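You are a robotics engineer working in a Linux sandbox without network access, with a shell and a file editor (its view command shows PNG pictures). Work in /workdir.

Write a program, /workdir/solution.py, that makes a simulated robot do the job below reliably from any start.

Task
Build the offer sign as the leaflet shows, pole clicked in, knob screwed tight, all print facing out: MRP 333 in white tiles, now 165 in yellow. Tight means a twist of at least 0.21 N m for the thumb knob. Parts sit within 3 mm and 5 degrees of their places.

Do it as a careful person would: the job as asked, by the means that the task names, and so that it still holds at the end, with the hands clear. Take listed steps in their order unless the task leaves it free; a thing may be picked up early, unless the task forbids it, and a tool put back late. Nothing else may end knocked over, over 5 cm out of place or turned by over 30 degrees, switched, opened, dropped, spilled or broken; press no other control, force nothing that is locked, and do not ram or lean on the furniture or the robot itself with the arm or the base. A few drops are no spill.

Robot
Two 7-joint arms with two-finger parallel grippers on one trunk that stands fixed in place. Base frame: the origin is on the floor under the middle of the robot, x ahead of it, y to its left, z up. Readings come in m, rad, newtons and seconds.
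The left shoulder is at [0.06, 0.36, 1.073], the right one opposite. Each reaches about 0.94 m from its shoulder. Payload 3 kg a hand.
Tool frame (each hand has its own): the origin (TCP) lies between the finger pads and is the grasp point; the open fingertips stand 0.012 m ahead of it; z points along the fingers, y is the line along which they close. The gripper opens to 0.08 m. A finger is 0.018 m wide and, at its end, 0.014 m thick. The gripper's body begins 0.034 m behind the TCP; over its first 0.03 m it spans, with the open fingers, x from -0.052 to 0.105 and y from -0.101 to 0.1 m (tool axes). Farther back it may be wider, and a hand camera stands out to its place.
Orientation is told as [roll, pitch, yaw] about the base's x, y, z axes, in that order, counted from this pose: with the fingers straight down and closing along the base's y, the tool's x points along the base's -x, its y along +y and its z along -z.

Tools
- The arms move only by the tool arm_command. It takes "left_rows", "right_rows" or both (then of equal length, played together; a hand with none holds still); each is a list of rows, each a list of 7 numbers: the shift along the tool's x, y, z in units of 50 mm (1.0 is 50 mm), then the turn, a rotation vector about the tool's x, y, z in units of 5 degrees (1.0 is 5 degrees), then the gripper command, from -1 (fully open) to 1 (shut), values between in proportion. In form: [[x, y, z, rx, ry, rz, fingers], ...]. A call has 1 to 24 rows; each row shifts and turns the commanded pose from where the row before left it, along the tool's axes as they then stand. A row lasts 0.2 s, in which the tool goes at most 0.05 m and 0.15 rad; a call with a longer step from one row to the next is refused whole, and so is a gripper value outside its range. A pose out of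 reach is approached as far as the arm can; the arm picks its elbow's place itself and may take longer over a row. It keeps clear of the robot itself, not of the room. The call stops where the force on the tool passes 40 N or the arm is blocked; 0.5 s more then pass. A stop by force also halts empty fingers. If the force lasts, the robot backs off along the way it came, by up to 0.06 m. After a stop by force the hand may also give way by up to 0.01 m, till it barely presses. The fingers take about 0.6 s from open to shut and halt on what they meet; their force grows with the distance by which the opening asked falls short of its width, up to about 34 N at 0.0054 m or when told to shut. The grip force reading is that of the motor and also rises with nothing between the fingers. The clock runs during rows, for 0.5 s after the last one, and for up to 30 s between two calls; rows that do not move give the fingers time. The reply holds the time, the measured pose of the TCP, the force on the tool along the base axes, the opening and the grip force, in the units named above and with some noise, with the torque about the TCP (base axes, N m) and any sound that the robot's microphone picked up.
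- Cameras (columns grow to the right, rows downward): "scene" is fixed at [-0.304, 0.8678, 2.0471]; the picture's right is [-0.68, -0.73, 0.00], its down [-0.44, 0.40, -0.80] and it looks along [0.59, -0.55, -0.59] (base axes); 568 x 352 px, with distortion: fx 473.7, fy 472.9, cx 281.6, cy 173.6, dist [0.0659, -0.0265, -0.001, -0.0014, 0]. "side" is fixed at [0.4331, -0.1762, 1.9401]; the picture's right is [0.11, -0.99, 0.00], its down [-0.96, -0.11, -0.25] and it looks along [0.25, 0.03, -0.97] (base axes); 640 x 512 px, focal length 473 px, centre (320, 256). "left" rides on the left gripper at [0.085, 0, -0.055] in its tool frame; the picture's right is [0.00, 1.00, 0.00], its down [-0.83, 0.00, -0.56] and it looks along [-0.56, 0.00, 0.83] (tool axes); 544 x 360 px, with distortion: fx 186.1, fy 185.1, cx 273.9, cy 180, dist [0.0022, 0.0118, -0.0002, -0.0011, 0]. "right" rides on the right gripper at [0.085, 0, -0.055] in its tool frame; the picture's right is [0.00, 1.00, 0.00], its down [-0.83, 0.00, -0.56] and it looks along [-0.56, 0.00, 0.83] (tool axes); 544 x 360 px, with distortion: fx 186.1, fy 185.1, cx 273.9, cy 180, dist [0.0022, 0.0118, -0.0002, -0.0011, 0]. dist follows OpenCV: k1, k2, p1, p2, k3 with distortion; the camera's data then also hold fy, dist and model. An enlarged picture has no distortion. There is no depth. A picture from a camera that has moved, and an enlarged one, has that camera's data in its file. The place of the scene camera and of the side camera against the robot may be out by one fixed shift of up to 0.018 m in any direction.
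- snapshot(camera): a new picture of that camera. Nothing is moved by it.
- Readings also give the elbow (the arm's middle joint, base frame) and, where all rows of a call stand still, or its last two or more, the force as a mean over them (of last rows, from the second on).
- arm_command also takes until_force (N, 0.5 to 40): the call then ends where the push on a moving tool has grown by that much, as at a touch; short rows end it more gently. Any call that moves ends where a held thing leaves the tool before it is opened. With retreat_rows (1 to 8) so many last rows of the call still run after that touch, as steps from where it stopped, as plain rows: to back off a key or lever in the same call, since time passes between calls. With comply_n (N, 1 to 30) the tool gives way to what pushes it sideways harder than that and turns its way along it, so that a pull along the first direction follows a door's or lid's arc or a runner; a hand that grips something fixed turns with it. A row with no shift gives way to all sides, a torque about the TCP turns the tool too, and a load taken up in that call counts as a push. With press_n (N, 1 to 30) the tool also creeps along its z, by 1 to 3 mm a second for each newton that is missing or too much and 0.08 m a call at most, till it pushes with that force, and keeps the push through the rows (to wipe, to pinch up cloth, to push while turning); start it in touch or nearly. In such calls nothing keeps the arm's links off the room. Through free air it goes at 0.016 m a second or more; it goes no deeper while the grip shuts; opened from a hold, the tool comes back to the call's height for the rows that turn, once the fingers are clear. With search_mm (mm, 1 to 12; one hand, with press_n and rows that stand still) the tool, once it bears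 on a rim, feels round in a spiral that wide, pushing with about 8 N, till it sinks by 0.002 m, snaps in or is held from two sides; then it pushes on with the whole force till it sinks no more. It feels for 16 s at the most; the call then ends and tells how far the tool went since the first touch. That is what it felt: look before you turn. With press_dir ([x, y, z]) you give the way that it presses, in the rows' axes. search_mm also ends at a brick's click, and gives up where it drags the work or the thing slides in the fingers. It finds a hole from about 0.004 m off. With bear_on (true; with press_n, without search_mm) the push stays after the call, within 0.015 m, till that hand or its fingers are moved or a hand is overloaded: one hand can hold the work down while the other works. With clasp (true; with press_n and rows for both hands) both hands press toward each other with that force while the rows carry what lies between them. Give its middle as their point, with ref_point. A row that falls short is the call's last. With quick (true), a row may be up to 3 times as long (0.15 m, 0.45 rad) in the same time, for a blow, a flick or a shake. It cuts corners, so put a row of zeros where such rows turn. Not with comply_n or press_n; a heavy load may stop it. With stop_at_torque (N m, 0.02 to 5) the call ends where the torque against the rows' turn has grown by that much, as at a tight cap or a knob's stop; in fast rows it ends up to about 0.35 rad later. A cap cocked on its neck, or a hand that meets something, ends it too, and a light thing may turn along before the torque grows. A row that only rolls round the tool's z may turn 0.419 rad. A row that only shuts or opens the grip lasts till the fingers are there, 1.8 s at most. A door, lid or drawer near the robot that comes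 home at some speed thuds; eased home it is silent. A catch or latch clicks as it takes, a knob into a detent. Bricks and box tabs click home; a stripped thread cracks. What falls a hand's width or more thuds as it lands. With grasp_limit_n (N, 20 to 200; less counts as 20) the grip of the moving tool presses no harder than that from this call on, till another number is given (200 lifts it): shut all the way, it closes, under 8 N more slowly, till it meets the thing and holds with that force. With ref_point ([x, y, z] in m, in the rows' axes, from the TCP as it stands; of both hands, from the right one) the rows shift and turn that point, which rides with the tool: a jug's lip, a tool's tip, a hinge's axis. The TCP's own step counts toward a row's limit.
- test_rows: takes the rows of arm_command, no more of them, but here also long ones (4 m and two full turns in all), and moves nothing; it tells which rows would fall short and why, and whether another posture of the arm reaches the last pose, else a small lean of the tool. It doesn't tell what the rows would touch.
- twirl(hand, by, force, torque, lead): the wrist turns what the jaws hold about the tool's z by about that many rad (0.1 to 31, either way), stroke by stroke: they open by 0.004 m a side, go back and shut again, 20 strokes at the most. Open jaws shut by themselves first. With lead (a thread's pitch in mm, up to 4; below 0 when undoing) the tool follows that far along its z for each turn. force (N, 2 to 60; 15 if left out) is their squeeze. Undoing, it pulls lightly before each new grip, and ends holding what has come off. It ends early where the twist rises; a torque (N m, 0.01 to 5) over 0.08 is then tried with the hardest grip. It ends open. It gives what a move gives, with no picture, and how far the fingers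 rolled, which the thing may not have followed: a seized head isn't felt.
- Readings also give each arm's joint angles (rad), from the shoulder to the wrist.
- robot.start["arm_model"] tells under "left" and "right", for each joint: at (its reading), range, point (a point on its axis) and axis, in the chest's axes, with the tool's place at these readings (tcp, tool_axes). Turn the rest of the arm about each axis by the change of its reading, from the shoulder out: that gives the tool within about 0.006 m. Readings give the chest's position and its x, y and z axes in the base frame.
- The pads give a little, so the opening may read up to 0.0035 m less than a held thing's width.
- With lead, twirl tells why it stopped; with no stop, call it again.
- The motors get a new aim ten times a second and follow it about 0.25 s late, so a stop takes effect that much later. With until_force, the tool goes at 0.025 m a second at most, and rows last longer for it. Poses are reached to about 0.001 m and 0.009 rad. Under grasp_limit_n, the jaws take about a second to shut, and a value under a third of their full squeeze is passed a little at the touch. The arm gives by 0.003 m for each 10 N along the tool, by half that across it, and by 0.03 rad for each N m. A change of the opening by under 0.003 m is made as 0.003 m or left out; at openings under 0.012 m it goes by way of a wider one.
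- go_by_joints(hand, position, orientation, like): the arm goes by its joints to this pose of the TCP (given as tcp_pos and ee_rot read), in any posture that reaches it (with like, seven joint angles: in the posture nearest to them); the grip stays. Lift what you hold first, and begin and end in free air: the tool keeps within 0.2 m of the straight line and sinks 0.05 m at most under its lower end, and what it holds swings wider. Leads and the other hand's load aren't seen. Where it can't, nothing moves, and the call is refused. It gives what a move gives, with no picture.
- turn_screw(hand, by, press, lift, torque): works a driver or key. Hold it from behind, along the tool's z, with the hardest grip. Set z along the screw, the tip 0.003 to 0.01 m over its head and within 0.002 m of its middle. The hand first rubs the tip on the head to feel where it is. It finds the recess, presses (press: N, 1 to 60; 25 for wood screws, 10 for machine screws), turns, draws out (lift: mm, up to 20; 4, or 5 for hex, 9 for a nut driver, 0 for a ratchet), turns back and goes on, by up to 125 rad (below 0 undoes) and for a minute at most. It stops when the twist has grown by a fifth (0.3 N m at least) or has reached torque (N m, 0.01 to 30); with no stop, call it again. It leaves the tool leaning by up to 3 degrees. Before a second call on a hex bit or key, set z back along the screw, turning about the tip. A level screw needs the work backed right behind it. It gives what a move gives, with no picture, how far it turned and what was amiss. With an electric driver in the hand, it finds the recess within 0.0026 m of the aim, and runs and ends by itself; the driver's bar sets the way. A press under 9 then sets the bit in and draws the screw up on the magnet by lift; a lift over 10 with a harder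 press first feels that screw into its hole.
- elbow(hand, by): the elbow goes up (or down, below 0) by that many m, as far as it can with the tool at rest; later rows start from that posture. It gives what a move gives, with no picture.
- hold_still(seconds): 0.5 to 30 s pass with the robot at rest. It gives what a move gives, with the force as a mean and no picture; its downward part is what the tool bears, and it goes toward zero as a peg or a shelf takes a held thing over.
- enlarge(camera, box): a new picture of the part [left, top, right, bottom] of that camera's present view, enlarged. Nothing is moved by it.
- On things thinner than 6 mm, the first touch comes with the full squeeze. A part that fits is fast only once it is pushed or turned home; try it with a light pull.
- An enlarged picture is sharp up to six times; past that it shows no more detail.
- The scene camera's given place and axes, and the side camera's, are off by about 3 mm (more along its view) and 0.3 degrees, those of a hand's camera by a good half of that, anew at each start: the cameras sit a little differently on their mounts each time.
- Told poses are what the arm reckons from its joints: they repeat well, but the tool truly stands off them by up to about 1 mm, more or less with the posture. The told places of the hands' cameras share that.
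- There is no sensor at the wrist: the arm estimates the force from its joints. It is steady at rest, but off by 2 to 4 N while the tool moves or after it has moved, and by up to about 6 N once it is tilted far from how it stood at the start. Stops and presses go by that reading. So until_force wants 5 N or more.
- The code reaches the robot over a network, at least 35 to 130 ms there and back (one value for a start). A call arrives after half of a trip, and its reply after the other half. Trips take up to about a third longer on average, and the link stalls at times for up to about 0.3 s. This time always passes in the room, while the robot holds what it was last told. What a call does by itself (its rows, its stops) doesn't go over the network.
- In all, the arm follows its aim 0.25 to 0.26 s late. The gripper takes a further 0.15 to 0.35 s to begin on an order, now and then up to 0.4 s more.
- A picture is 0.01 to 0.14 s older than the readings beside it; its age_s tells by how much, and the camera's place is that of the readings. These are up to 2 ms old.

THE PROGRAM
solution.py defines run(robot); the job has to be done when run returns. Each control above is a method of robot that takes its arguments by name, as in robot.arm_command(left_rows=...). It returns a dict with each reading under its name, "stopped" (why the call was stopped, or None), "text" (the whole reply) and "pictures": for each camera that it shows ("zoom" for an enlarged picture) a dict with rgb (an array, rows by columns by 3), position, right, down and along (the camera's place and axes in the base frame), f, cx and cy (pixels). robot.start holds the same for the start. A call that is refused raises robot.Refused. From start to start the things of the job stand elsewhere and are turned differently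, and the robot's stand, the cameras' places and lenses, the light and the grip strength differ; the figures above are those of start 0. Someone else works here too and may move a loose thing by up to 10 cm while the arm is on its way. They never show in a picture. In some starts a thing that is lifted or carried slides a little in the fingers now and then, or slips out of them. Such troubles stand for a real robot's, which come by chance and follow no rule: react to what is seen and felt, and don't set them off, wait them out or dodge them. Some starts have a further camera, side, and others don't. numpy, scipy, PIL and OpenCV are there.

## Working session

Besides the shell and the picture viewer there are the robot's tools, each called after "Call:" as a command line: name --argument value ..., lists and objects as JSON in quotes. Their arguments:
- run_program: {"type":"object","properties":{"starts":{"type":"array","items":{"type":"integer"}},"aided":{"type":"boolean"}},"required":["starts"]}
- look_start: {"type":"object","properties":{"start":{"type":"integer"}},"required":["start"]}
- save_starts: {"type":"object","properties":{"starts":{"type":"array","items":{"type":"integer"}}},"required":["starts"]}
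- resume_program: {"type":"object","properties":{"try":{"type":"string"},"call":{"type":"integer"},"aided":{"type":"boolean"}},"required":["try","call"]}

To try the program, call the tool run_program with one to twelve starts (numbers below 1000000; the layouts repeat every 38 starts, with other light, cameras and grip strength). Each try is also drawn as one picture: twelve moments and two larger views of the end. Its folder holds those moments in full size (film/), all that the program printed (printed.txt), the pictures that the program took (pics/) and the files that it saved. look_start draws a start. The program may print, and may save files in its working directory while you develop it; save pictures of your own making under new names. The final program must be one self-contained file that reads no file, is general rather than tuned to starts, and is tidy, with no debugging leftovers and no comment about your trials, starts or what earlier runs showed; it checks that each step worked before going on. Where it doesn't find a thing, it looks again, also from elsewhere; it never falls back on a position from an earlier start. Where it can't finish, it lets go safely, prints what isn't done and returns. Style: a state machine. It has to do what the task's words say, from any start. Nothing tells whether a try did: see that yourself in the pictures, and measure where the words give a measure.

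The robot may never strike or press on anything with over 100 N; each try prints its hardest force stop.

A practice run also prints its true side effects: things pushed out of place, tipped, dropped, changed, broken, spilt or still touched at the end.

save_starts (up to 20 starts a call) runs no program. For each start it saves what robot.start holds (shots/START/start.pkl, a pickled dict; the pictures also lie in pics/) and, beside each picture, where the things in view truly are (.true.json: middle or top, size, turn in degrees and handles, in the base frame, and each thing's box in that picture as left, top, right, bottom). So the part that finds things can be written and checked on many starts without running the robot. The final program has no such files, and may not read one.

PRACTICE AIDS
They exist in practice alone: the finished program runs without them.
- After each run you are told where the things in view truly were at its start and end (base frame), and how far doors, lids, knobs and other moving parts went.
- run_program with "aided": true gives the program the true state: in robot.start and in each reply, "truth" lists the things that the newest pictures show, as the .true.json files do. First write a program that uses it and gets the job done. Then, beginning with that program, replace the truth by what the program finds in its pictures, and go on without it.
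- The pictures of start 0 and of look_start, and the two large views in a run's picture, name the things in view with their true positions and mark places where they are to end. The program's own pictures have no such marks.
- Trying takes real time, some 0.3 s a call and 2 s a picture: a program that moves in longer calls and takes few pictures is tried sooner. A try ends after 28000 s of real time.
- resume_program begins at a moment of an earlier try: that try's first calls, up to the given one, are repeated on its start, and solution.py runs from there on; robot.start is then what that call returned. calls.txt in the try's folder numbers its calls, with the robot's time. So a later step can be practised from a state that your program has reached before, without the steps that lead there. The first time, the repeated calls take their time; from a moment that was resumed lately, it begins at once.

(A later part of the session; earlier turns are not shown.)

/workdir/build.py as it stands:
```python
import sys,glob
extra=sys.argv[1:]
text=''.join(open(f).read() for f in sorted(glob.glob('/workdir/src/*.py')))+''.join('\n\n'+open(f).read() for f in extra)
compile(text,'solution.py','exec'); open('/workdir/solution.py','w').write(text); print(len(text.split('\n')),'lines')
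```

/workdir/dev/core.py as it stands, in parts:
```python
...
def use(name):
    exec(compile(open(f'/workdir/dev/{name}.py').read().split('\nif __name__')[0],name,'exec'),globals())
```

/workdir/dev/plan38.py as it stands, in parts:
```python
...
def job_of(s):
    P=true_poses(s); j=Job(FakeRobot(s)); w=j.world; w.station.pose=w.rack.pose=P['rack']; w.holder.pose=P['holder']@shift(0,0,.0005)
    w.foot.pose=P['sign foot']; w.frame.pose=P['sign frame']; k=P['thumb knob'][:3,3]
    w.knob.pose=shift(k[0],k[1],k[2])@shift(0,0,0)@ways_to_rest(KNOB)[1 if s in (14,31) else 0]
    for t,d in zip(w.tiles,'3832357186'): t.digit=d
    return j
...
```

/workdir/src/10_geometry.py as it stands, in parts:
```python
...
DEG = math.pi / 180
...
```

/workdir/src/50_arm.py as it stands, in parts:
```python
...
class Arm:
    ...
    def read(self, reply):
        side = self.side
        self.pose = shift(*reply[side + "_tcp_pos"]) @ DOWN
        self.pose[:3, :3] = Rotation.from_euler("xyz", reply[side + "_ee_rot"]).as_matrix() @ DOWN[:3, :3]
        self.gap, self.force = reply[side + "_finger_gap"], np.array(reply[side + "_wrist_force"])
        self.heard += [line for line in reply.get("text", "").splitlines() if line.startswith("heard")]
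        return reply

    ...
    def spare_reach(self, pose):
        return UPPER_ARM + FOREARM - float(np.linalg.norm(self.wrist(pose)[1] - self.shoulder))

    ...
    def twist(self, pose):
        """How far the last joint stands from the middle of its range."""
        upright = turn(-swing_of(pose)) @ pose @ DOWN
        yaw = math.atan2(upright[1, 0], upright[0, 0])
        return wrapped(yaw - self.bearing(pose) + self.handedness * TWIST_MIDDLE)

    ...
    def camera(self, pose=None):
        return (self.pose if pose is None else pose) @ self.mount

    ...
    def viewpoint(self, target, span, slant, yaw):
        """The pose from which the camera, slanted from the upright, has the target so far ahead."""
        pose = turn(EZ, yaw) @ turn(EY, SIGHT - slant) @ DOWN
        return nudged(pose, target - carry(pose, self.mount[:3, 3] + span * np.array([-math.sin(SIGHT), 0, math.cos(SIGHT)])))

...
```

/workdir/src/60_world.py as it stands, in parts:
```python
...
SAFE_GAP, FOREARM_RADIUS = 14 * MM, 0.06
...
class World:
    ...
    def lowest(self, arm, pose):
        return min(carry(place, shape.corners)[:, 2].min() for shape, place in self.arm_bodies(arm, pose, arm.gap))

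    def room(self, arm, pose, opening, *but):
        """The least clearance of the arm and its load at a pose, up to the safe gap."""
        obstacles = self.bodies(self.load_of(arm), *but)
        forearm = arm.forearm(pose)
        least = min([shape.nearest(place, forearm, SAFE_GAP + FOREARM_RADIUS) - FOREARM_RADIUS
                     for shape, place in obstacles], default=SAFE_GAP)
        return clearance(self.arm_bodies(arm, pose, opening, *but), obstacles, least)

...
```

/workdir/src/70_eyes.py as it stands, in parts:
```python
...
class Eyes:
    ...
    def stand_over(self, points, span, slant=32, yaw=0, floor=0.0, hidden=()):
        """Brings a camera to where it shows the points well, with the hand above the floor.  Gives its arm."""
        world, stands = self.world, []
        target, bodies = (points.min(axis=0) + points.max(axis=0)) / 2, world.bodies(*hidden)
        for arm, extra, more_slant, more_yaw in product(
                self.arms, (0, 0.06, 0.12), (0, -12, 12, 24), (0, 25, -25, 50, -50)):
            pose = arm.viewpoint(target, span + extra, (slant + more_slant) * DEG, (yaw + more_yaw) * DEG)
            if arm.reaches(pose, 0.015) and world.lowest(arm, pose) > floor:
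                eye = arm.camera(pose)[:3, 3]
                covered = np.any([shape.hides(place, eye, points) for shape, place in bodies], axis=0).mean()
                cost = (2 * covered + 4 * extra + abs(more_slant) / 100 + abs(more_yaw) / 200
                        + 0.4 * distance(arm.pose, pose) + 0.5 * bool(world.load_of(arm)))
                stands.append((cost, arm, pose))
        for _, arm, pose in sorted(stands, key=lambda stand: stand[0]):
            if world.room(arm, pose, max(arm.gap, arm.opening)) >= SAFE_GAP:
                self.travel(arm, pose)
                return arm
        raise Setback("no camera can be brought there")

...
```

```bash
cd /workdir && head -20 runs/025_start37/log.txt; ls runs/025_start37 | head -30; python3 - <<'EOF'
exec(open('/workdir/dev/core.py').read()); use('plan38')
j=job_of(37); a=j.arms[0]; P=a.viewpoint(np.array([.58,.235,.9]),.27,32*DEG,0); print(P, a.camera(P), a.spare_reach(P), a.twist(P), j.world.lowest(a,P), j.world.room(a,P,.08), SAFE_GAP)
EOF
```

```text
#0 0s/0s calibrate 
#4 0s/2s survey 
      o001 find tile rack 0.61 [580.1 235.7 876.0] h0.1 t0.0  4s
      o002 find parts holder 0.43 [621.8 -325.3 876.0] h-0.1 t0.0  3s
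      o003 find foot 0.44 [649.2 -71.8 875.7] h2.8 t0.0  err [ 1.3  1.1 -0.1] h-0 tilt0 6s
      o004 find frame 0.51 [697.3 -303.9 884.0] h0.3 t0.0  err [ 2.6 -1.   0.5] h0 tilt0 10s
#10 4s/29s search tile rack
   SETBACK no camera can be brought there
#10 4s/29s recover 
#12 29s/42s search tile rack
   SETBACK no camera can be brought there
#12 29s/42s recover 
#14 31s/44s search tile rack
   SETBACK no camera can be brought there
#14 31s/44s recover 
#16 33s/45s search tile rack
   SETBACK no camera can be brought there
#16 33s/45s recover 
#18 36s/47s search tile rack
   SETBACK no camera can be brought there
calls.txt
film
film.png
log.txt
o001_find_tile_rack.jpg
o002_find_parts_holder.jpg
o003_find_foot.jpg
o004_find_frame.jpg
pics
printed.txt
solution.py
state0004.pkl
state0010.pkl
state0012.pkl
state0014.pkl
state0016.pkl
state0018.pkl
state0020.pkl
state0022.pkl
state0024.pkl
state0026.pkl
[[-0.98  0.    0.21  0.53]
 [ 0.    1.    0.    0.24]
 [-0.21  0.   -0.98  1.09]
 [ 0.    0.    0.    1.  ]] [[-0.    0.69  0.72  0.44]
 [ 1.    0.    0.    0.23]
 [-0.    0.72 -0.69  1.13]
 [ 0.    0.    0.    1.  ]] 0.3045657684135026 1.0675543805432834 1.080188637907646 0.013999999999999999 0.014
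```

```bash
cd /workdir && sed -i 's/max(arm.gap, arm.opening)) >= SAFE_GAP:/max(arm.gap, arm.opening)) > SAFE_GAP - MM:/' src/70_eyes.py && python3 build.py dev/trace.py
```

```text
2020 lines
```

Call:
run_program --starts '[37]' --aided true

```text
start 37: the program ran to its end; ended at 339 s after 228 calls; force stops 0; side effects: sg holder is still touched; picture: runs/026_start37/film.png
truly, at the start (base frame, m): sign foot middle [0.606, -0.075, 0.9], turned -87.0 degrees; sign frame middle [0.664, -0.303, 0.944], turned -90.0 degrees; name plate middle [0.545, -0.255, 0.906], turned -90.0 degrees; offer disc middle [0.565, -0.365, 0.929], turned -90.0 degrees; white number three tile middle [0.552, 0.349, 0.905], turned -90.0 degrees; white number three tile middle [0.552, 0.235, 0.905], turned -90.0 degrees; white number three tile middle [0.552, 0.121, 0.905], turned -90.0 degrees; yellow number one tile middle [0.608, 0.235, 0.914], turned -90.0 degrees; yellow number six tile middle [0.608, 0.121, 0.914], turned -90.0 degrees; yellow number five tile middle [0.608, 0.349, 0.914], turned -90.0 degrees; sign pole middle [0.7, -0.443, 0.974], turned -90.0 degrees; thumb knob middle [0.522, -0.523, 0.888], turned -163.0 degrees; price card middle [0.866, 0.339, 1.214], turned -90.0 degrees; sign parts holder middle [0.62, -0.325, 0.895], turned -90.0 degrees; offer sign leaflet middle [0.78, 0.292, 1.009], turned -78.0 degrees; yellow number seven tile middle [0.608, 0.292, 0.914], turned -90.0 degrees
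truly, at the end (base frame, m): sign foot middle [0.606, -0.075, 0.9], turned -87.0 degrees; sign frame middle [0.617, -0.075, 1.002], turned -87.0 degrees; name plate middle [0.549, -0.26, 0.906], turned -89.0 degrees; offer disc middle [0.572, -0.369, 0.929], turned -89.0 degrees; white number three tile middle [0.552, 0.349, 0.905], turned -90.0 degrees; white number three tile middle [0.552, 0.235, 0.905], turned -90.0 degrees; white number three tile middle [0.552, 0.121, 0.905], turned -90.0 degrees; yellow number one tile middle [0.608, 0.235, 0.914], turned -90.0 degrees; yellow number six tile middle [0.608, 0.121, 0.914], turned -90.0 degrees; yellow number five tile middle [0.608, 0.349, 0.914], turned -90.0 degrees; sign pole middle [0.648, -0.074, 0.979], turned -87.0 degrees; thumb knob middle [0.522, -0.523, 0.888], turned -163.0 degrees; sign parts holder middle [0.626, -0.328, 0.895], turned -89.0 degrees; sponge middle [0.785, -0.26, 0.892]; bleach bottle middle [0.976, -0.412, 0.976], turned -50.0 degrees; spray bottle middle [0.785, -0.72, 1.011], turned -90.0 degrees
truly, parts that move: spray bottle trigger turns from 0 (shut) to 20 (open) degrees: -0 at the start, -0 to -0 on the way, -0 at the end
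Setback: the pole does not sit home.
Setback: the fingers did not close on the knob.
Setback: the fingers did not close on the knob.
Setback: no hand can bring the knob to its place.
Setback: no hand can bring the knob to its place.
Setback: the fingers did not close on the knob.
Setback: the knob is not where it was.
Setback: no hand can bring the knob to its place.
Setback: no hand can bring the knob to its place.
Setback: the fingers did not close on the knob.
Setback: the right arm has no free way.
Not done: knob screwed tight; yellow 1 in the now row; yellow 6 in the now row; yellow 5 in the now row; white 3 in the MRP row; white 3 in the MRP row; white 3 in the MRP row; name plate in the frame; disc in the frame.
```

```bash
cd /workdir && ls runs/026_start37 | head -100 && cat runs/026_start37/log.txt | head -200 && wc -l src/*.py
```

```text
calls.txt
film
film.png
log.txt
o001_find_tile_rack.jpg
o002_find_parts_holder.jpg
o003_find_foot.jpg
o004_find_frame.jpg
o005_find_tile_rack.jpg
o006_find_tile_rack.jpg
o007_white_tile.jpg
o008_white_tile.jpg
o009_white_tile.jpg
o010_white_tile.jpg
o011_white_tile.jpg
o012_yellow_tile.jpg
o013_yellow_tile.jpg
o014_yellow_tile.jpg
o015_yellow_tile.jpg
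o016_yellow_tile.jpg
o017_find_parts_holder.jpg
o018_find_parts_holder.jpg
o019_find_foot.jpg
o020_find_foot.jpg
o021_find_frame.jpg
o022_find_frame.jpg
o023_find_knob.jpg
o024_find_knob.jpg
o025_find_knob.jpg
o026_find_knob.jpg
o027_pole.jpg
o028_pole.jpg
o029_pole.jpg
o030_foot.jpg
o031_pole.jpg
o032_pole.jpg
o033_frame.jpg
o034_frame.jpg
o035_frame.jpg
o036_pole.jpg
o037_frame.jpg
o038_knob.jpg
o039_knob.jpg
o040_find_knob.jpg
o041_find_knob.jpg
o042_knob.jpg
o043_knob.jpg
o044_find_knob.jpg
o045_find_knob.jpg
o046_find_knob.jpg
o047_find_knob.jpg
o048_find_knob.jpg
o049_find_knob.jpg
o050_knob.jpg
o051_knob.jpg
o052_find_knob.jpg
o053_find_knob.jpg
o054_knob.jpg
o055_find_knob.jpg
o056_find_knob.jpg
o057_find_knob.jpg
o058_find_knob.jpg
o059_find_knob.jpg
o060_find_knob.jpg
o061_knob.jpg
o062_knob.jpg
pics
printed.txt
solution.py
state0004.pkl
state0010.pkl
state0019.pkl
state0026.pkl
state0031.pkl
state0036.pkl
state0046.pkl
state0073.pkl
state0074.pkl
state0102.pkl
state0122.pkl
state0127.pkl
state0145.pkl
state0151.pkl
state0153.pkl
state0158.pkl
state0160.pkl
state0165.pkl
state0186.pkl
state0191.pkl
state0197.pkl
state0203.pkl
state0205.pkl
state0210.pkl
state0212.pkl
state0217.pkl
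#0 0s/0s calibrate 
#4 0s/2s survey 
      o001 find tile rack 0.61 [580.1 235.7 876.0] h0.1 t0.0  4s
      o002 find parts holder 0.43 [621.8 -325.3 876.0] h-0.1 t0.0  3s
      o003 find foot 0.44 [649.2 -71.9 875.7] h2.8 t0.0  err [ 1.2  1.  -0.1] h-0 tilt0 5s
      o004 find frame 0.51 [697.3 -303.8 884.0] h0.3 t0.0  err [ 2.6 -1.   0.5] h0 tilt0 11s
#10 4s/29s search tile rack
      o005 find tile rack 0.51 [580.4 235.7 876.0] h0.1 t0.0  2s
      o006 find tile rack 0.55 [579.8 235.5 876.0] h0.1 t0.0  1s
      look_for tile rack True 0.59 
#16 33s/50s read_tiles 
      o007 fit white tile 0.76 moved [0.5 0.4 0.1] 0.3deg  err [0.  0.8 0.6] h0 tilt0 
      o008 fit white tile 0.67 moved [0.6 0.3 0.1] 0.3deg  err [0.2 0.7 0.6] h0 tilt0 
      o009 fit white tile 0.76 moved [0.3 0.1 0.3] 0.1deg  err [0.2 0.4 0.8] h0 tilt0 
      o010 fit white tile 0.68 moved [ 0.5 -0.2  0. ] 0.2deg  err [0.5 0.2 0.6] h-0 tilt0 
      o011 fit white tile 0.79 moved [ 0.4 -0.2 -0. ] 0.2deg  err [0.6 0.2 0.5] h0 tilt0 
      o012 fit yellow tile 0.63 moved [ 0.4  0.2 -0.3] 0.8deg  err [-0.1  0.8  0.2] h-1 tilt0 
      o013 fit yellow tile 0.73 moved [-0.2 -0.2  0. ] 0.5deg  err [-0.5  0.3  0.5] h1 tilt0 
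      o014 fit yellow tile 0.76 moved [-0.8  0.1  0.5] 0.5deg  err [-1.   0.7  1. ] h1 tilt0 
      o015 fit yellow tile 0.68 moved [0.1 0.1 0.1] 0.5deg  err [0.1 0.6 0.7] h-0 tilt0 
      o016 fit yellow tile 0.71 moved [ 0.1 -0.  -0.1] 0.3deg  err [0.3 0.6 0.4] h0 tilt0 
#19 36s/52s search parts holder
      o017 find parts holder 0.37 [623.7 -324.6 876.0] h-0.2 t0.0  err [3.7 0.4 0. ] h-0 tilt0 1s
      o018 find parts holder 0.47 [621.1 -324.9 876.0] h0.0 t0.0  err [1.1 0.1 0. ] h0 tilt0 1s
      look_for parts holder True 0.47  err [ 1.5 -0.3  0.1] h-0 tilt0
#26 46s/62s search foot
      o019 find foot 0.60 [650.2 -73.3 875.7] h2.6 t0.0  err [ 2.2 -0.3 -0.1] h-0 tilt0 2s
      o020 find foot 0.59 [649.5 -73.6 875.7] h2.5 t0.0  err [ 1.6 -0.5 -0.1] h-0 tilt0 1s
      look_for foot True 0.61  err [ 1.  -0.2  0.5] h-0 tilt0
#31 52s/70s search frame
      o021 find frame 0.43 [696.6 -303.0 884.0] h0.3 t0.0  err [ 1.9 -0.1  0.5] h0 tilt0 3s
      o022 find frame 0.57 [695.7 -303.0 884.0] h0.1 t0.0  err [ 0.9 -0.   0.5] h0 tilt0 1s
      look_for frame True 0.66  err [0.3 0.1 1.7] h0 tilt0
#36 60s/83s plan_pull 
      o023 find knob 0.83 [630.4 -350.3 898.0] h-17.0 t90.0  err [ 97.  176.2  10. ] h56 tilt0 2s
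      o024 find knob 0.24 [624.7 -316.8 890.0] h-0.1 t90.0  err [ 90.7 206.3   2. ] h73 tilt0 1s
      o025 find knob 0.47 [699.2 -454.9 898.0] h-87.3 t90.0  err [176.6  80.1  10. ] h-14 tilt0 3s
      o026 find knob 0.43 [704.9 -431.2 898.0] h86.2 t90.0  err [182.1  79.8  10. ] h159 tilt0 1s
      look_for knob True 0.60  err [181.8  80.7   9.9] h160 tilt0
#46 77s/103s approach right pole  lean 0 cost 0.00 -> foot
      o027 fit pole 0.72 moved [-0.9  0.3  0. ] 0.6deg  err [0.6 0.  0.6] h0 tilt0 
      o028 fit pole 0.65 moved [ 1.3 -0.1  0. ] 0.1deg  err [ 1.9 -0.1  0.7] h0 tilt0 
#51 84s/108s grasp 
      gap 16.0
#55 90s/113s carry 
#56 94s/118s align 
      o029 fit pole 0.76 moved [-0.1  0.2 -0.8] 0.8deg  err [ 2.3 -0.4 -0.8] h-0 tilt0 
      o030 fit foot 0.63 moved [-0.5 -0.1 -0. ] 0.0deg  err [ 0.5 -0.3  0.5] h-0 tilt0 
#63 100s/125s insert 
      height 0.3 [-1.2 -0.4  6. ]
#64 104s/131s click 
       right arm_command #65 ['heard: snap'] [-1.9, -3.7, 29.7] 0.016
#67 108s/137s release 
#69 111s/140s verify 
      o031 fit pole 0.75 moved [ 1.5 -0.3 -2.6] 1.3deg  err [ 1.9 -0.6 -2.7] h-0 tilt0 
   SETBACK the pole does not sit home
#70 111s/140s recover 
#73 115s/142s verify 
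      o032 fit pole 0.74 moved [ 0.4 -0.1 -1.1] 0.8deg  err [ 0.9 -0.4 -1.2] h-0 tilt0 
      misfit 0.4 -1.1 0.8
#74 115s/143s approach right frame  lean 0 cost 0.01 -> pole
      o033 fit frame 0.65 moved [-2.1 -0.7 -0.6] 0.3deg  err [-1.8 -0.5  1.1] h0 tilt0 
      o034 fit frame 0.60 moved [0.2 0.3 0.1] 0.1deg  err [-1.6 -0.2  1.2] h0 tilt0 
#80 126s/150s grasp 
      gap 23.5
#88 134s/158s carry 
#89 138s/167s align 
      o035 fit frame 0.66 moved [ 1.1 -0.1  0.4] 0.5deg  err [-1.4  0.1  1. ] h0 tilt0 
      o036 fit pole 0.84 moved [-4.8 -0.8  0.1] 0.3deg  err [-3.9 -1.2 -1.1] h-0 tilt0 
#96 142s/176s insert 
      height 1.0 [ 7.4  0.1 11.3]
#98 149s/190s release 
#101 153s/194s verify 
      o037 fit frame 0.58 moved [1.8 0.7 0.6] 1.3deg  err [-1.6  0.1  1.3] h-0 tilt1 
      misfit 1.9 0.6 1.3
#102 153s/195s approach right knob  lean 40 cost 0.77 -> frame
      o038 fit knob 0.58 moved [ 0.2 -0.9 -0.6] 2.0deg  err [182.   79.8   9.4] h162 tilt0 
      o039 fit knob 0.46 moved [-0.5  0.2 -0.1] 0.3deg  err [181.5  80.    9.3] h162 tilt0 
#109 170s/206s grasp 
   SETBACK the fingers did not close on the knob
#116 177s/211s recover 
#122 185s/217s search knob
      o040 find knob 0.64 [718.6 -443.9 898.0] h2.8 t90.0  err [184.6  78.5  10. ] h76 tilt0 2s
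      o041 find knob 0.62 [702.6 -431.6 898.0] h104.1 t90.0  err [183.5  79.8  10. ] h177 tilt0 1s
      look_for knob True 0.62  err [184.   79.4   9.9] h174 tilt0
#127 194s/226s approach right knob  lean 40 cost 0.76 -> frame
      o042 fit knob 0.54 moved [ 0.   0.2 -0.8] 4.4deg  err [184.   79.6   9.2] h170 tilt0 
      o043 fit knob 0.43 moved [-0.5  0.7 -0.2] 0.3deg  err [183.5  80.3   9. ] h169 tilt0 
#132 202s/232s grasp 
   SETBACK the fingers did not close on the knob
#139 209s/237s recover 
#145 216s/244s search knob
      o044 find knob 0.86 [706.5 -430.2 898.0] h94.0 t90.0  err [185.3  80.8  10. ] h167 tilt0 2s
      o045 find knob 0.66 [698.8 -452.0 890.0] h174.4 t90.0  err [188.8  69.9   2. ] h-113 tilt0 1s
      look_for knob True 0.51  err [188.6  69.8   2.4] h-113 tilt0
   SETBACK no hand can bring the knob to its place
#151 227s/254s recover 
#153 230s/255s search knob
      o046 find knob 0.85 [707.5 -429.4 890.0] h97.4 t90.0  err [187.   81.7   2. ] h170 tilt0 2s
      o047 find knob 0.68 [699.1 -452.4 890.0] h173.9 t90.0  err [189.   69.3   2. ] h-113 tilt0 1s
      look_for knob True 0.53  err [188.8  69.4   2.3] h-113 tilt0
   SETBACK no hand can bring the knob to its place
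#158 237s/264s recover 
#160 240s/265s search knob
      o048 find knob 0.58 [705.5 -434.9 890.0] h89.6 t90.0  err [183.4  76.1   2. ] h163 tilt0 3s
      o049 find knob 0.82 [708.3 -430.0 898.0] h89.5 t90.0  err [186.2  81.   10. ] h162 tilt0 1s
      look_for knob True 0.70  err [186.2  81.1  10. ] h163 tilt0
#165 248s/273s approach right knob  lean 40 cost 0.76 -> frame
      o050 fit knob 0.52 moved [ 0.1 -0.7 -0. ] 3.7deg  err [186.3  80.3  10. ] h167 tilt0 
      o051 fit knob 0.43 moved [-0.1  0.1  0. ] 0.9deg  err [186.2  80.4  10. ] h166 tilt0 
#170 256s/278s grasp 
   SETBACK the fingers did not close on the knob
#177 263s/283s recover 
#186 274s/291s search knob
      o052 find knob 0.63 [708.6 -444.0 900.0] h-9.0 t180.0  err [186.6  79.    0. ] h64 tilt0 2s
      o053 find knob 0.63 [710.4 -443.0 876.0] h-3.0 t0.0  err [188.4  80.    0. ] h70 tilt0 1s
      look_for knob True 0.54  err [190.6  80.2  -0.6] h70 tilt0
#191 283s/300s approach right knob  lean 10 cost 0.11 -> frame
      o054 fit knob 0.36 moved [-3.  -0.6 -2.6] 0.0deg  err [187.6  79.6  -3.2] h70 tilt0 FAILED
   SETBACK the knob is not where it was
#195 292s/305s recover 
#197 294s/306s search knob
      o055 find knob 0.62 [727.8 -443.1 890.0] h2.8 t90.0  err [193.8  79.3   2. ] h76 tilt0 2s
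      o056 find knob 0.57 [698.4 -447.2 890.0] h174.1 t90.0  err [188.3  74.5   2. ] h-113 tilt0 1s
      look_for knob True 0.59  err [188.9  73.1   2.1] h-113 tilt0
   SETBACK no hand can bring the knob to its place
#203 306s/317s recover 
#205 309s/318s search knob
      o057 find knob 0.64 [727.6 -443.5 890.0] h3.1 t90.0  err [193.6  78.9   2. ] h76 tilt0 2s
      o058 find knob 0.59 [698.6 -447.2 890.0] h174.0 t90.0  err [188.6  74.6   2. ] h-113 tilt0 1s
      look_for knob True 0.60  err [189.6  73.2   0.7] h-112 tilt0
   SETBACK no hand can bring the knob to its place
#210 317s/327s recover 
#212 320s/328s search knob
      o059 find knob 0.65 [710.2 -454.5 898.0] h-89.9 t90.0  err [188.2  80.5  10. ] h-17 tilt0 2s
      o060 find knob 0.58 [716.9 -445.3 876.0] h9.0 t0.0  err [194.9  77.7   0. ] h82 tilt0 1s
      look_for knob True 0.56  err [194.9  77.8   0.4] h82 tilt0
#217 327s/336s approach right knob  lean 0 cost 0.01 -> frame
      o061 fit knob 0.42 moved [1.9 1.  0.2] 0.0deg  err [196.8  78.8   0.5] h82 tilt0 
      o062 fit knob 0.40 moved [0.4 0.1 0.1] 0.0deg  err [197.2  78.9   0.7] h82 tilt0 
#221 332s/339s grasp 
   SETBACK the fingers did not close on the knob
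#228 339s/344s give_up 
#228 339s/344s finish 
   SETBACK the right arm has no free way
   12 src/00_head.py
   88 src/10_geometry.py
  162 src/20_shape.py
  206 src/30_parts.py
  282 src/40_vision.py
   43 src/45_digits.py
  239 src/50_arm.py
  198 src/60_world.py
  157 src/65_grips.py
  165 src/70_eyes.py
  385 src/90_job.py
 1937 total
```

```bash
cd /workdir && cat src/90_job.py
```

```text
# ---------------------------------------------------------------------------
# The job: a state machine.  Each state does one thing and gives the next one.
# ---------------------------------------------------------------------------

NOW_PRICE, MRP = "165", "333"
SETBACKS_PER_STEP = 8
FEELERS = [(0, 0), (0, 0), (1.2, 0), (-1.2, 0), (0, 1.2), (0, -1.2)]
FACE_OUT = 4 * DEG

Step = namedtuple("Step", "name seat digit")


class Job:
    def __init__(self, robot):
        self.world = world = World()
        self.arms = [Arm(robot, "left"), Arm(robot, "right")]
        self.eyes = Eyes(world, self.arms)
        self.steps = [
            Step("pole clicked into the foot", Seat(world.foot, POLE, at(POLE_IN_FOOT), 36.0, QUARTERS), None),
            Step("frame on the pole", Seat(world.pole, FRAME, at(FRAME_ON_POLE), 57.2, tip=SLEEVE_MOUTH), None),
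            Step("knob screwed tight", Seat(world.frame, KNOB, at(KNOB_ON_FRAME), 7.6, TWELFTHS), None),
            *[Step(f"yellow {digit} in the now row", Seat(world.frame, YELLOW_TILE, at(place), SLOT_DEPTH), digit)
              for digit, place in zip(NOW_PRICE, YELLOW_SLOTS)],
            *[Step(f"white {digit} in the MRP row", Seat(world.frame, WHITE_TILE, at(place), SLOT_DEPTH), digit)
              for digit, place in zip(MRP, WHITE_SLOTS)],
            Step("name plate in the frame", Seat(world.frame, PLATE, at(PLATE_SLOT), SLOT_DEPTH), None),
            Step("disc in the frame", Seat(world.frame, DISC, at(DISC_SLOT), SLOT_DEPTH), None)]
        self.step = self.move = self.pull = None
        self.foot_placed = self.knob_sought = False
        self.setbacks = Counter()
        self.insertions = 0

    def run(self):
        state = self.calibrate
        while state:
            try:
                state = state()
            except Setback as setback:
                print(f"Setback: {setback}.")
                state = self.after_setback(state)
        undone = [step.name for step in self.steps if not self.done(step)]
        print("Not done: " + "; ".join(undone) + "." if undone else "The sign is built.")

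    def after_setback(self, state):
        if state == self.finish:
            return None
        if state == self.give_up:
            return self.finish
        self.setbacks[self.step] += 1
        return self.give_up if self.setbacks[self.step] > SETBACKS_PER_STEP else self.recover

    def done(self, step):
        part = self.world.occupant(step.seat)
        return bool(part and part.fast)

    def candidates(self, step):
        """The parts that may go into a step's seat."""
        taken = [other.seat for other in self.steps if other is not step]
        return [thing for thing in self.world.things
                if thing.shape is step.seat.shape and thing.digit == step.digit and thing.seat not in taken]

    # Getting ready

    def calibrate(self):
        for arm in self.arms:
            for _ in range(4):
                if arm.calibrate():
                    break
                arm.go(nudged(arm.aim, (-0.04, 0.03 * arm.handedness, 0.01)))
        return self.choose

    def choose(self):
        """Decides what comes next."""
        world = self.world
        if not world.station.known:
            return self.survey
        self.step = next((step for step in self.steps if not self.done(step)), None)
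        parts = self.candidates(self.step) if self.step else []
        for thing in (world.rack, world.holder, world.foot, world.frame, *parts):
            if not thing.root.sure:
                return partial(self.search, thing.root)
        if any(world.load_of(arm) for arm in self.arms):
            return self.carry
        if self.step is None:
            return self.inspect
        if world.occupant(self.step.seat):
            return self.secure
        if not parts:
            return self.read_tiles
        if not self.foot_placed:
            return self.plan_pull
        self.move = next_move(world, self.arms, parts, self.step.seat)
        if not self.move:
            parts[0].root.sure = False
            raise Setback(f"no hand can bring the {parts[0].name} to its place")
        return self.approach

    def survey(self):
        self.eyes.survey()
        return self.choose

    def search(self, thing):
        world = self.world
        first_sight = thing is world.rack and not any(tile.digit for tile in world.tiles)
        if not self.eyes.hunt(thing):
            print(f"The {thing.name} is nowhere to be seen.")
            return self.give_up
        if first_sight:
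            world.station.pose = world.rack.pose
            return self.read_tiles
        return self.choose

    def read_tiles(self):
        for slant in (42, 54, 32):
            self.eyes.read_tiles(slant)
            if all(tile.digit for tile in self.world.tiles):
                break
        if not all(self.candidates(step) or self.done(step) for step in self.steps):
            self.world.rack.sure = False
            raise Setback("a digit is missing from the rack")
        return self.choose

    def plan_pull(self):
        """Draws the foot nearer, if the hands could not build the sign where it stands."""
        world, foot = self.world, self.world.foot
        if not self.knob_sought:
            self.knob_sought = True
            self.eyes.hunt(world.knob, 6)
        trials = []
        for pull in foot_pulls(world, self.arms)[:16]:
            move = direct_move(world, self.arms, foot, foot.pose, world.bare_place(FOOT, nudged(foot.pose, pull)))
            if move or not pull.any():
                trials.append((self.rehearse(pull), pull, move))
                if trials[-1][0] == 0:
                    break
        if not trials:
            raise Setback("the foot cannot be brought within reach")
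        _, self.pull, self.move = min(trials, key=lambda trial: trial[0])
        self.foot_placed = not self.pull.any()
        return self.choose if self.foot_placed else self.approach

    def rehearse(self, pull):
        """How many steps could not be planned once the foot is pulled so far."""
        world, failures = self.world, 0
        with world.supposing():
            world.foot.pose = nudged(world.foot.pose, pull)
            for step in self.steps:
                while not world.occupant(step.seat):
                    parts = self.candidates(step)
                    move = next_move(world, self.arms, parts, step.seat) if parts[0].known else None
                    if move:
                        world.set_in(move.part, move.seat, move.offset)
                    else:
                        failures += parts[0].known
                        world.set_in(parts[0], step.seat, step.seat.offsets[0])
        return failures

    # Moving a part

    def approach(self):
        """Comes over the part and measures it from ever nearer."""
        _, arm, part, each, _, _ = self.move
        self.eyes.travel(arm, arm.within_reach(raised(part.pose @ each.pose, 0.06), 0.01))
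        arm.set_opening(each.opening)
        self.eyes.observe(arm, part)
        if part.digit and read_digit(part.shape, part.pose, arm.look_at(part.corners)) not in (part.digit, None):
            part.root.sure = False
            raise Setback(f"the {part.name} bears another digit")
        arm.go(arm.within_reach(raised(part.pose @ each.pose, 0.018), 0.003), stride=0.015)
        self.eyes.observe(arm, part, 0.5)
        return self.grasp

    def grasp(self):
        _, arm, part, each, _, _ = self.move
        target = part.pose @ each.pose
        arm.settle(raised(target, 0.012))
        if arm.creep(target[:3, 3] - arm.pose[:3, 3], 8):
            if distance(arm.pose, target) > 3 * MM:
                part.root.sure = False
                raise Setback(f"the fingers met something over the {part.name}")
            arm.creep(MM * EZ)
        arm.set_opening(0.0)
        if not self.holds(arm, each):
            part.root.sure = False
            raise Setback(f"the fingers did not close on the {part.name}")
        if part is self.world.foot:
            return self.drag
        self.taken_at = arm.pose
        lift, miss = part.lift, (invert(arm.pose) @ target)[:3, 3]
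        part.attach(arm, shift(miss[0], 0, miss[2]) @ invert(each.pose))
        self.insertions, arm.heard = 0, []
        if arm.creep(lift * EZ, 30, stride=0.006):
            raise Setback(f"the {part.name} did not come free")
        return self.carry

    @staticmethod
    def holds(arm, each):
        return abs(arm.gap - each.width) < min(2.5 * MM, each.width / 2)

    def drag(self):
        arm, foot = self.move.arm, self.world.foot
        start = arm.pose
        arm.creep(self.pull, 30, stride=0.006)
        foot.pose = nudged(foot.pose, (arm.pose - start)[:3, 3] * (1, 1, 0))
        arm.set_opening(self.move.grip.opening)
        arm.creep(0.05 * EZ, stride=0.02)
        self.eyes.observe(arm, foot, 1.5)
        self.foot_placed = distance(foot.pose, self.move.seat.goal(self.move.offset)) < 4 * MM
        return self.choose

    def tool_goal(self, height):
        """The pose of the tool that holds the part so far above the end of its seat."""
        move = self.move
        return raised(move.seat.goal(move.offset), height) @ invert(move.part.offset)

    def carry(self):
        _, arm, part, each, seat, _ = self.move
        self.eyes.travel(arm, arm.within_reach(self.tool_goal(seat.entry + 0.015), 0.003))
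        if not self.holds(arm, each):
            raise Setback(f"the {part.name} has left the fingers")
        return self.align

    def align(self):
        """Measures the seat and the part in the hand, and brings the one right over the other."""
        _, arm, part, _, seat, offset = self.move
        base, view = seat.base, arm.look_at(part.corners)
        self.eyes.observe_load(arm, view)
        if base is not self.world.station:
            points = carry(base.pose, base.shape.points)
            near = points[np.linalg.norm(points - carry(seat.goal(offset), seat.tip + seat.entry * EZ), axis=1) < 0.11]
            self.eyes.require(base, [view, arm.look_at(near)], sway(base.shape, 0.6))
        goal = nudged(self.tool_goal(seat.entry + 0.004), (*np.array(FEELERS[self.insertions % len(FEELERS)]) * MM, 0))
        arm.go(goal, stride=0.008)
        arm.settle(goal, carry(part.offset, seat.tip))
        return self.insert

    def height(self):
        """How far the held part is above the end of its seat."""
        move = self.move
        return carry(move.part.pose, move.seat.tip)[2] - carry(move.seat.goal(move.offset), move.seat.tip)[2]

    def insert(self):
        _, arm, part, each, seat, _ = self.move
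        self.insertions += 1
        stop = KNOB_LOOSE * MM if seat.base is self.world.frame and part.shape is KNOB else each.short
        beyond = 0.0 if each.short else 4 * MM
        arm.creep((stop - beyond - self.height()) * EZ, 7 if part.shape in (KNOB, *TILES) else 12, stride=0.0025)
        if self.height() > stop + (1.4 if part.shape is KNOB else 2.5) * MM:
            raise Setback(f"the {part.name} did not go in")
        return self.click if seat.base is self.world.foot else self.release

    def click(self):
        """Presses the pole until its catch is heard."""
        arm = self.move.arm
        for extra in (4, 7, 9, 9):
            if not arm.heard:
                arm.press(30)
            if not arm.heard:
                arm.creep(-0.008 * EZ, extra, stride=0.001)
            arm.ease()
        if not arm.heard:
            raise Setback("the pole did not click")
        return self.release

    def release(self):
        _, arm, part, each, seat, offset = self.move
        arm.set_opening(each.width + RELEASE)
        self.world.set_in(part, seat, offset)
        arm.go(arm.within_reach(raised(arm.aim, 0.028), 0.003), stride=0.012)
        return self.secure if seat is self.step.seat else self.choose

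    # Making a part fast

    def secure(self):
        part = self.world.occupant(self.step.seat)
        return self.tighten if part.shape is KNOB else self.press_home if part.shape in TILES else self.verify

    def tighten(self):
        """Runs the knob down with a light grip, then tightens it with a firm one."""
        world, seat = self.world, self.step.seat
        knob = world.occupant(seat)
        _, arm, stand = twirl_stand(self.arms, raised(seat.goal(knob.offset), KNOB_LOOSE * MM))
        self.eyes.travel(arm, arm.within_reach(raised(stand, 0.03), 0.006))
        arm.set_opening(0.046)
        view = arm.look_at(knob.corners, 0.02)
        self.eyes.require(world.frame, [view, arm.look_at(world.frame.corners)], sway(FRAME, 0.6))
        knob.pose = raised(knob.pose, KNOB_LOOSE * MM / 2)
        self.eyes.require(knob, [view], freedoms(move=(1, 1, 4)))
        stand = nudged(stand, carry(knob.pose, (0, 0, KNOB_GRASP * MM)) - stand[:3, 3])
        arm.settle(raised(stand, 0.012))
        if arm.creep(stand[:3, 3] - arm.pose[:3, 3], 8):
            raise Setback("the fingers met something over the knob")
        for _ in range(3):
            if arm.twirl(20, 15, 0.3):
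                break
        stops_felt = 0
        for _ in range(6):
            stops_felt += arm.twirl(0.8, 60, 0.4)
            if stops_felt == 2:
                break
        arm.set_opening(0.046)
        arm.go(arm.within_reach(raised(arm.aim, 0.028), 0.003), stride=0.012)
        if stops_felt < 2:
            raise Setback("the knob did not come tight")
        self.move = self.move._replace(arm=arm)
        return self.verify

    def press_home(self):
        """Pushes a tile to the end of its slot with the shut fingertips."""
        _, arm, part, each, _, _ = self.move
        arm.set_opening(0.0)
        tips = carry(arm.pose, finger_shape(0).corners)
        tip = tips[tips[:, 2] < tips[:, 2].min() + 0.3 * MM].mean(axis=0)
        top = carry(part.pose, (0, 0, part.shape.corners[:, 2].max()))
        arm.go(nudged(arm.aim, top + 0.014 * EZ - tip), stride=0.008)
        arm.creep(-0.018 * EZ, 12, stride=0.003)
        arm.go(raised(arm.aim, 0.028), stride=0.012)
        arm.set_opening(each.opening)
        return self.verify

    def verify(self):
        """Looks whether the part sits home."""
        arm, seat = self.move.arm, self.step.seat
        part = self.world.occupant(seat)
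        self.check(arm, part)
        part.fast = True
        return self.choose

    def check(self, arm, part):
        seat, view = part.seat, arm.look_at(part.corners, 0.015)
        part.offset = min(seat.offsets, key=lambda offset: angle_between(offset, part.offset))
        self.eyes.require(part, [view], freedoms(move=(1.5, 1.5, 3), rotation=(1.5, 1.5, 1)))
        aside, above, angle = seat.misfit(part.pose)
        if aside > 2.5 * MM or abs(above) > 2.5 * MM or angle > FACE_OUT:
            part.fast = False
            raise Setback(f"the {part.name} does not sit home")

    def inspect(self):
        """Looks the finished sign over from the front."""
        world = self.world
        sign = world.family(world.frame.root)
        arm = self.eyes.stand_over(np.vstack([thing.corners for thing in sign[2:]]), 0.24, 50, hidden=sign)
        self.eyes.observe(arm, world.frame)
        for self.step in self.steps[3:]:
            self.check(arm, world.occupant(self.step.seat))
        return self.finish

    # Setbacks and the end

    def recover(self):
        """Takes stock of the hands and draws them up, clear of the work."""
        world = self.world
        for arm in self.arms:
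            arm.read(arm.call("hold_still", seconds=0.5))
            arm.aim, part = arm.pose, world.load_of(arm)
            if part and not self.holds(arm, self.move.grip):
                part.lose()
            if not world.load_of(arm) and arm.opening == 0 and arm.gap > 1.5 * MM:
                arm.set_opening(min(arm.gap + RELEASE, FULL_OPENING))
            for _ in range(6):
                if world.room(arm, arm.pose, arm.gap) > 8 * MM or arm.creep(0.012 * EZ, 20, stride=0.006):
                    break
        return self.choose

    def give_up(self):
        """Sets down what a hand still holds."""
        for arm in self.arms:
            part = self.world.load_of(arm)
            if part:
                self.eyes.travel(arm, raised(self.taken_at, 0.05))
                arm.creep(-0.06 * EZ, 7)
                arm.set_opening(min(arm.gap + RELEASE, FULL_OPENING))
                part.lose()
                arm.creep(0.04 * EZ, 20, stride=0.01)
        return self.finish

    def finish(self):
        for arm in self.arms:
            self.eyes.park(arm)


def run(robot):
    Job(robot).run()
```

```bash
cd /workdir && cat src/70_eyes.py
```

```text
# ---------------------------------------------------------------------------
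# Looking: where to stand, how to find a thing, and how to measure it.
# ---------------------------------------------------------------------------

HINT, SEEN = 0.16, 0.36
SURVEY_STANDS = [(0.52, 0.25), (0.47, 0.36), (0.5, 0.17)]
# How far a thing may stand off its believed pose: mm along, and degrees about, the base axes.
SWAY = {FOOT: ((4, 4, 0.5), (0, 0, 2)), POLE: ((4, 4, 0.7), (0.7, 0.7, 2)), FRAME: ((4, 4, 3), (2, 2, 2)),
        KNOB: ((4, 4, 2), (0, 0, 4)), RACK: ((4, 4, 0.5), (0, 0, 1.5)), HOLDER: ((4, 4, 0.5), (0, 0, 1.5)),
        **{shape: ((3, 3, 1), (1, 1, 1.5)) for shape in CARDS}}


def sway(shape, share=1.0):
    return freedoms(np.eye(4), *SWAY[shape]) * share


class Eyes:
    """Keeps the world up to date with what the hands' cameras see."""

    def __init__(self, world, arms):
        self.world, self.arms = world, arms

    def park(self, arm):
        if distance(arm.pose, arm.rest) > 0.02:
            arm.go(*self.world.route(arm, arm.rest))

    def travel(self, arm, goal):
        """Takes an arm to a pose, with the other one out of the way."""
        for other in self.arms:
            if other is not arm:
                self.park(other)
        arm.go(*self.world.route(arm, goal))

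    def stand_over(self, points, span, slant=32, yaw=0, floor=0.0, hidden=()):
        """Brings a camera to where it shows the points well, with the hand above the floor.  Gives its arm."""
        world, stands = self.world, []
        target, bodies = (points.min(axis=0) + points.max(axis=0)) / 2, world.bodies(*hidden)
        for arm, extra, more_slant, more_yaw in product(
                self.arms, (0, 0.06, 0.12), (0, -12, 12, 24), (0, 25, -25, 50, -50)):
            pose = arm.viewpoint(target, span + extra, (slant + more_slant) * DEG, (yaw + more_yaw) * DEG)
            if arm.reaches(pose, 0.015) and world.lowest(arm, pose) > floor:
                eye = arm.camera(pose)[:3, 3]
                covered = np.any([shape.hides(place, eye, points) for shape, place in bodies], axis=0).mean()
                cost = (2 * covered + 4 * extra + abs(more_slant) / 100 + abs(more_yaw) / 200
                        + 0.4 * distance(arm.pose, pose) + 0.5 * bool(world.load_of(arm)))
                stands.append((cost, arm, pose))
        for _, arm, pose in sorted(stands, key=lambda stand: stand[0]):
            if world.room(arm, pose, max(arm.gap, arm.opening)) > SAFE_GAP - MM:
                self.travel(arm, pose)
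                return arm
        raise Setback("no camera can be brought there")

    def measure(self, thing, views, freedom, pivot=None):
        """Fits a thing's pose to the views; gives whether it showed in them."""
        match = fit(thing.shape, thing.pose, views, freedom, self.world.bodies(thing), pivot)
        if match.score >= SEEN:
            thing.pose = match.pose
        return match.score >= SEEN

    def require(self, thing, views, freedom):
        """Measures a thing.  If it does not show, it or what it sits in has to be looked for."""
        if self.measure(thing, views, freedom):
            thing.misses = 0
            return
        thing.misses += 1
        if thing.misses % 2 == 0 and thing.seat:
            thing.lose()
        thing.root.sure = False
        raise Setback(f"the {thing.name} is not where it was")

    def observe(self, arm, thing, share=1.0):
        self.require(thing, [arm.look_at(thing.corners)], sway(thing.shape, share))

    def observe_load(self, arm, view):
        """Measures how a part sits between the fingers, also where it has slid."""
        part, tool = self.world.load_of(arm), arm.pose
        if self.measure(part, [view], freedoms(tool, (2, 0.7, 2), (0.7, 2.5, 0.7)), tool[:3, 3]):
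            return
        view = arm.look_at(part.corners, 0.02)
        guesses = [tool @ turn(EY, angle * DEG) @ part.offset for angle in range(-24, 25, 6)]
        part.pose = max((fit(part.shape, guess, [view], freedoms(tool, (7, 0.7, 7), (0.7, 3, 0.7)),
                             self.world.bodies(part), tool[:3, 3]) for guess in guesses), key=lambda m: m.score).pose
        if not self.measure(part, [arm.look_at(part.corners)], freedoms(tool, (2, 0.7, 2), (0.7, 2.5, 0.7)), tool[:3, 3]):
            raise Setback(f"the {part.name} does not show in the hand")

    def find(self, thing, spots, views):
        """The best match round the spots for a thing with all that sits in it."""
        world = self.world
        levels = (TABLE_TOP,) if thing in (world.rack, world.holder, world.foot) else (TABLE_TOP, HOLDER_TOP)
        return find(world.whole(thing), ways_to_rest(thing.shape), [spot[:2] for spot in spots], views,
                    world.bodies(*world.family(thing)), levels)

    def survey(self):
        """Finds the rack, by it the station, and roughly the other large things."""
        world = self.world
        for x, y in SURVEY_STANDS:
            views = []
            for arm in self.arms:
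                arm.go(shift(x, arm.handedness * y, 1.17) @ turn(EY, -15 * DEG) @ DOWN)
                views += [arm.look_at([(ahead, arm.handedness * (y + aside), 0.93) for ahead in (0.55, 0.9)
                                       for aside in band], 0) for band in ((-0.3, 0.03), (-0.03, 0.3))]
            rack = self.find(world.rack, list(product(np.arange(0.5, 0.9, CELL), np.arange(0, 0.56, CELL))), views)
            if rack.score > 1.5 * HINT:
                break
        else:
            raise Setback("the tile rack is nowhere to be seen")
        world.station.pose = world.rack.pose = rack.pose
        spots = world.table_spots(np.arange(0.2, 0.93, CELL), np.arange(-0.06, 0.27, CELL))
        for thing in (world.holder, world.foot, world.frame):
            match = self.find(thing, spots, views)
            if match.score > HINT:
                thing.pose = match.pose

    def look_for(self, thing, target, slant=32, yaw=0):
        """Looks round a point of the table, and then closely at the best match.  Gives whether it is the thing."""
        world = self.world
        family, whole = world.family(thing), world.whole(thing)
        floor = HOLDER_TOP + whole.corners[:, 2].max() + 0.015
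        spots = np.array([(target[0] + x, target[1] + y, HOLDER_TOP) for x, y in product((-CELL, 0, CELL), repeat=2)])
        for arm in self.arms:
            if world.lowest(arm, arm.pose) < floor:
                arm.go(*world.route(arm, arm.within_reach(raised(arm.pose, floor - world.lowest(arm, arm.pose)))))
        arm = self.stand_over(raised_points(spots, 0.015), 0.27, slant, yaw, floor, family)
        scope = np.vstack([spots, raised_points(spots, whole.size)])
        match = self.find(thing, spots, [arm.look_at(scope, 0.03 + whole.size / 3)])
        if match.score < HINT:
            return False
        arm = self.stand_over(carry(match.pose, whole.corners), 0.13 + 0.7 * whole.size, slant, yaw, floor, family)
        view = arm.look_at(carry(match.pose, whole.corners), 0.025)
        match = self.find(thing, [carry(match.pose, thing.shape.middle)], [view])
        if match.score < HINT:
            return False
        view = arm.look_at(carry(match.pose, whole.corners))
        match = fit(whole, match.pose, [view], sway(thing.shape), world.bodies(*family))
        if match.score >= SEEN:
            thing.pose, thing.sure = match.pose, True
        return thing.sure

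    def hunt(self, thing, most=None):
        """Looks for a thing where it was, round that place, and then all over the table from several sides."""
        world = self.world
        hint = thing.middle if thing.known else carry(world.station.pose, (0.7, 0.05, 0))
        table = sorted(world.table_spots(np.arange(-0.18, 0.95, 0.22), (-0.02, 0.18)),
                       key=lambda spot: np.linalg.norm(spot - hint))
        looks = [(target, slant, yaw) for slant, yaw in ((32, 0), (26, 45), (26, -45))
                 for target in [hint] * thing.known + table]
        return any(self.look_for(thing, *look) for look in looks[:most])

    def read_tiles(self, slant):
        """Reads the digits of the tiles in the rack."""
        world = self.world
        tiles = [tile for tile in world.tiles if tile.base is world.rack]
        arm = self.stand_over(np.vstack([tile.corners for tile in tiles]), 0.22, slant, hidden=world.family(world.rack))
        for shape in TILES:
            row = [tile for tile in tiles if tile.shape is shape]
            view = arm.look_at(np.vstack([tile.corners for tile in row]))
            for tile in row:
                if self.measure(tile, [view], sway(shape, 0.6)):
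                    tile.digit = read_digit(shape, tile.pose, view) or tile.digit


def raised_points(points, height):
    return points + height * EZ
```

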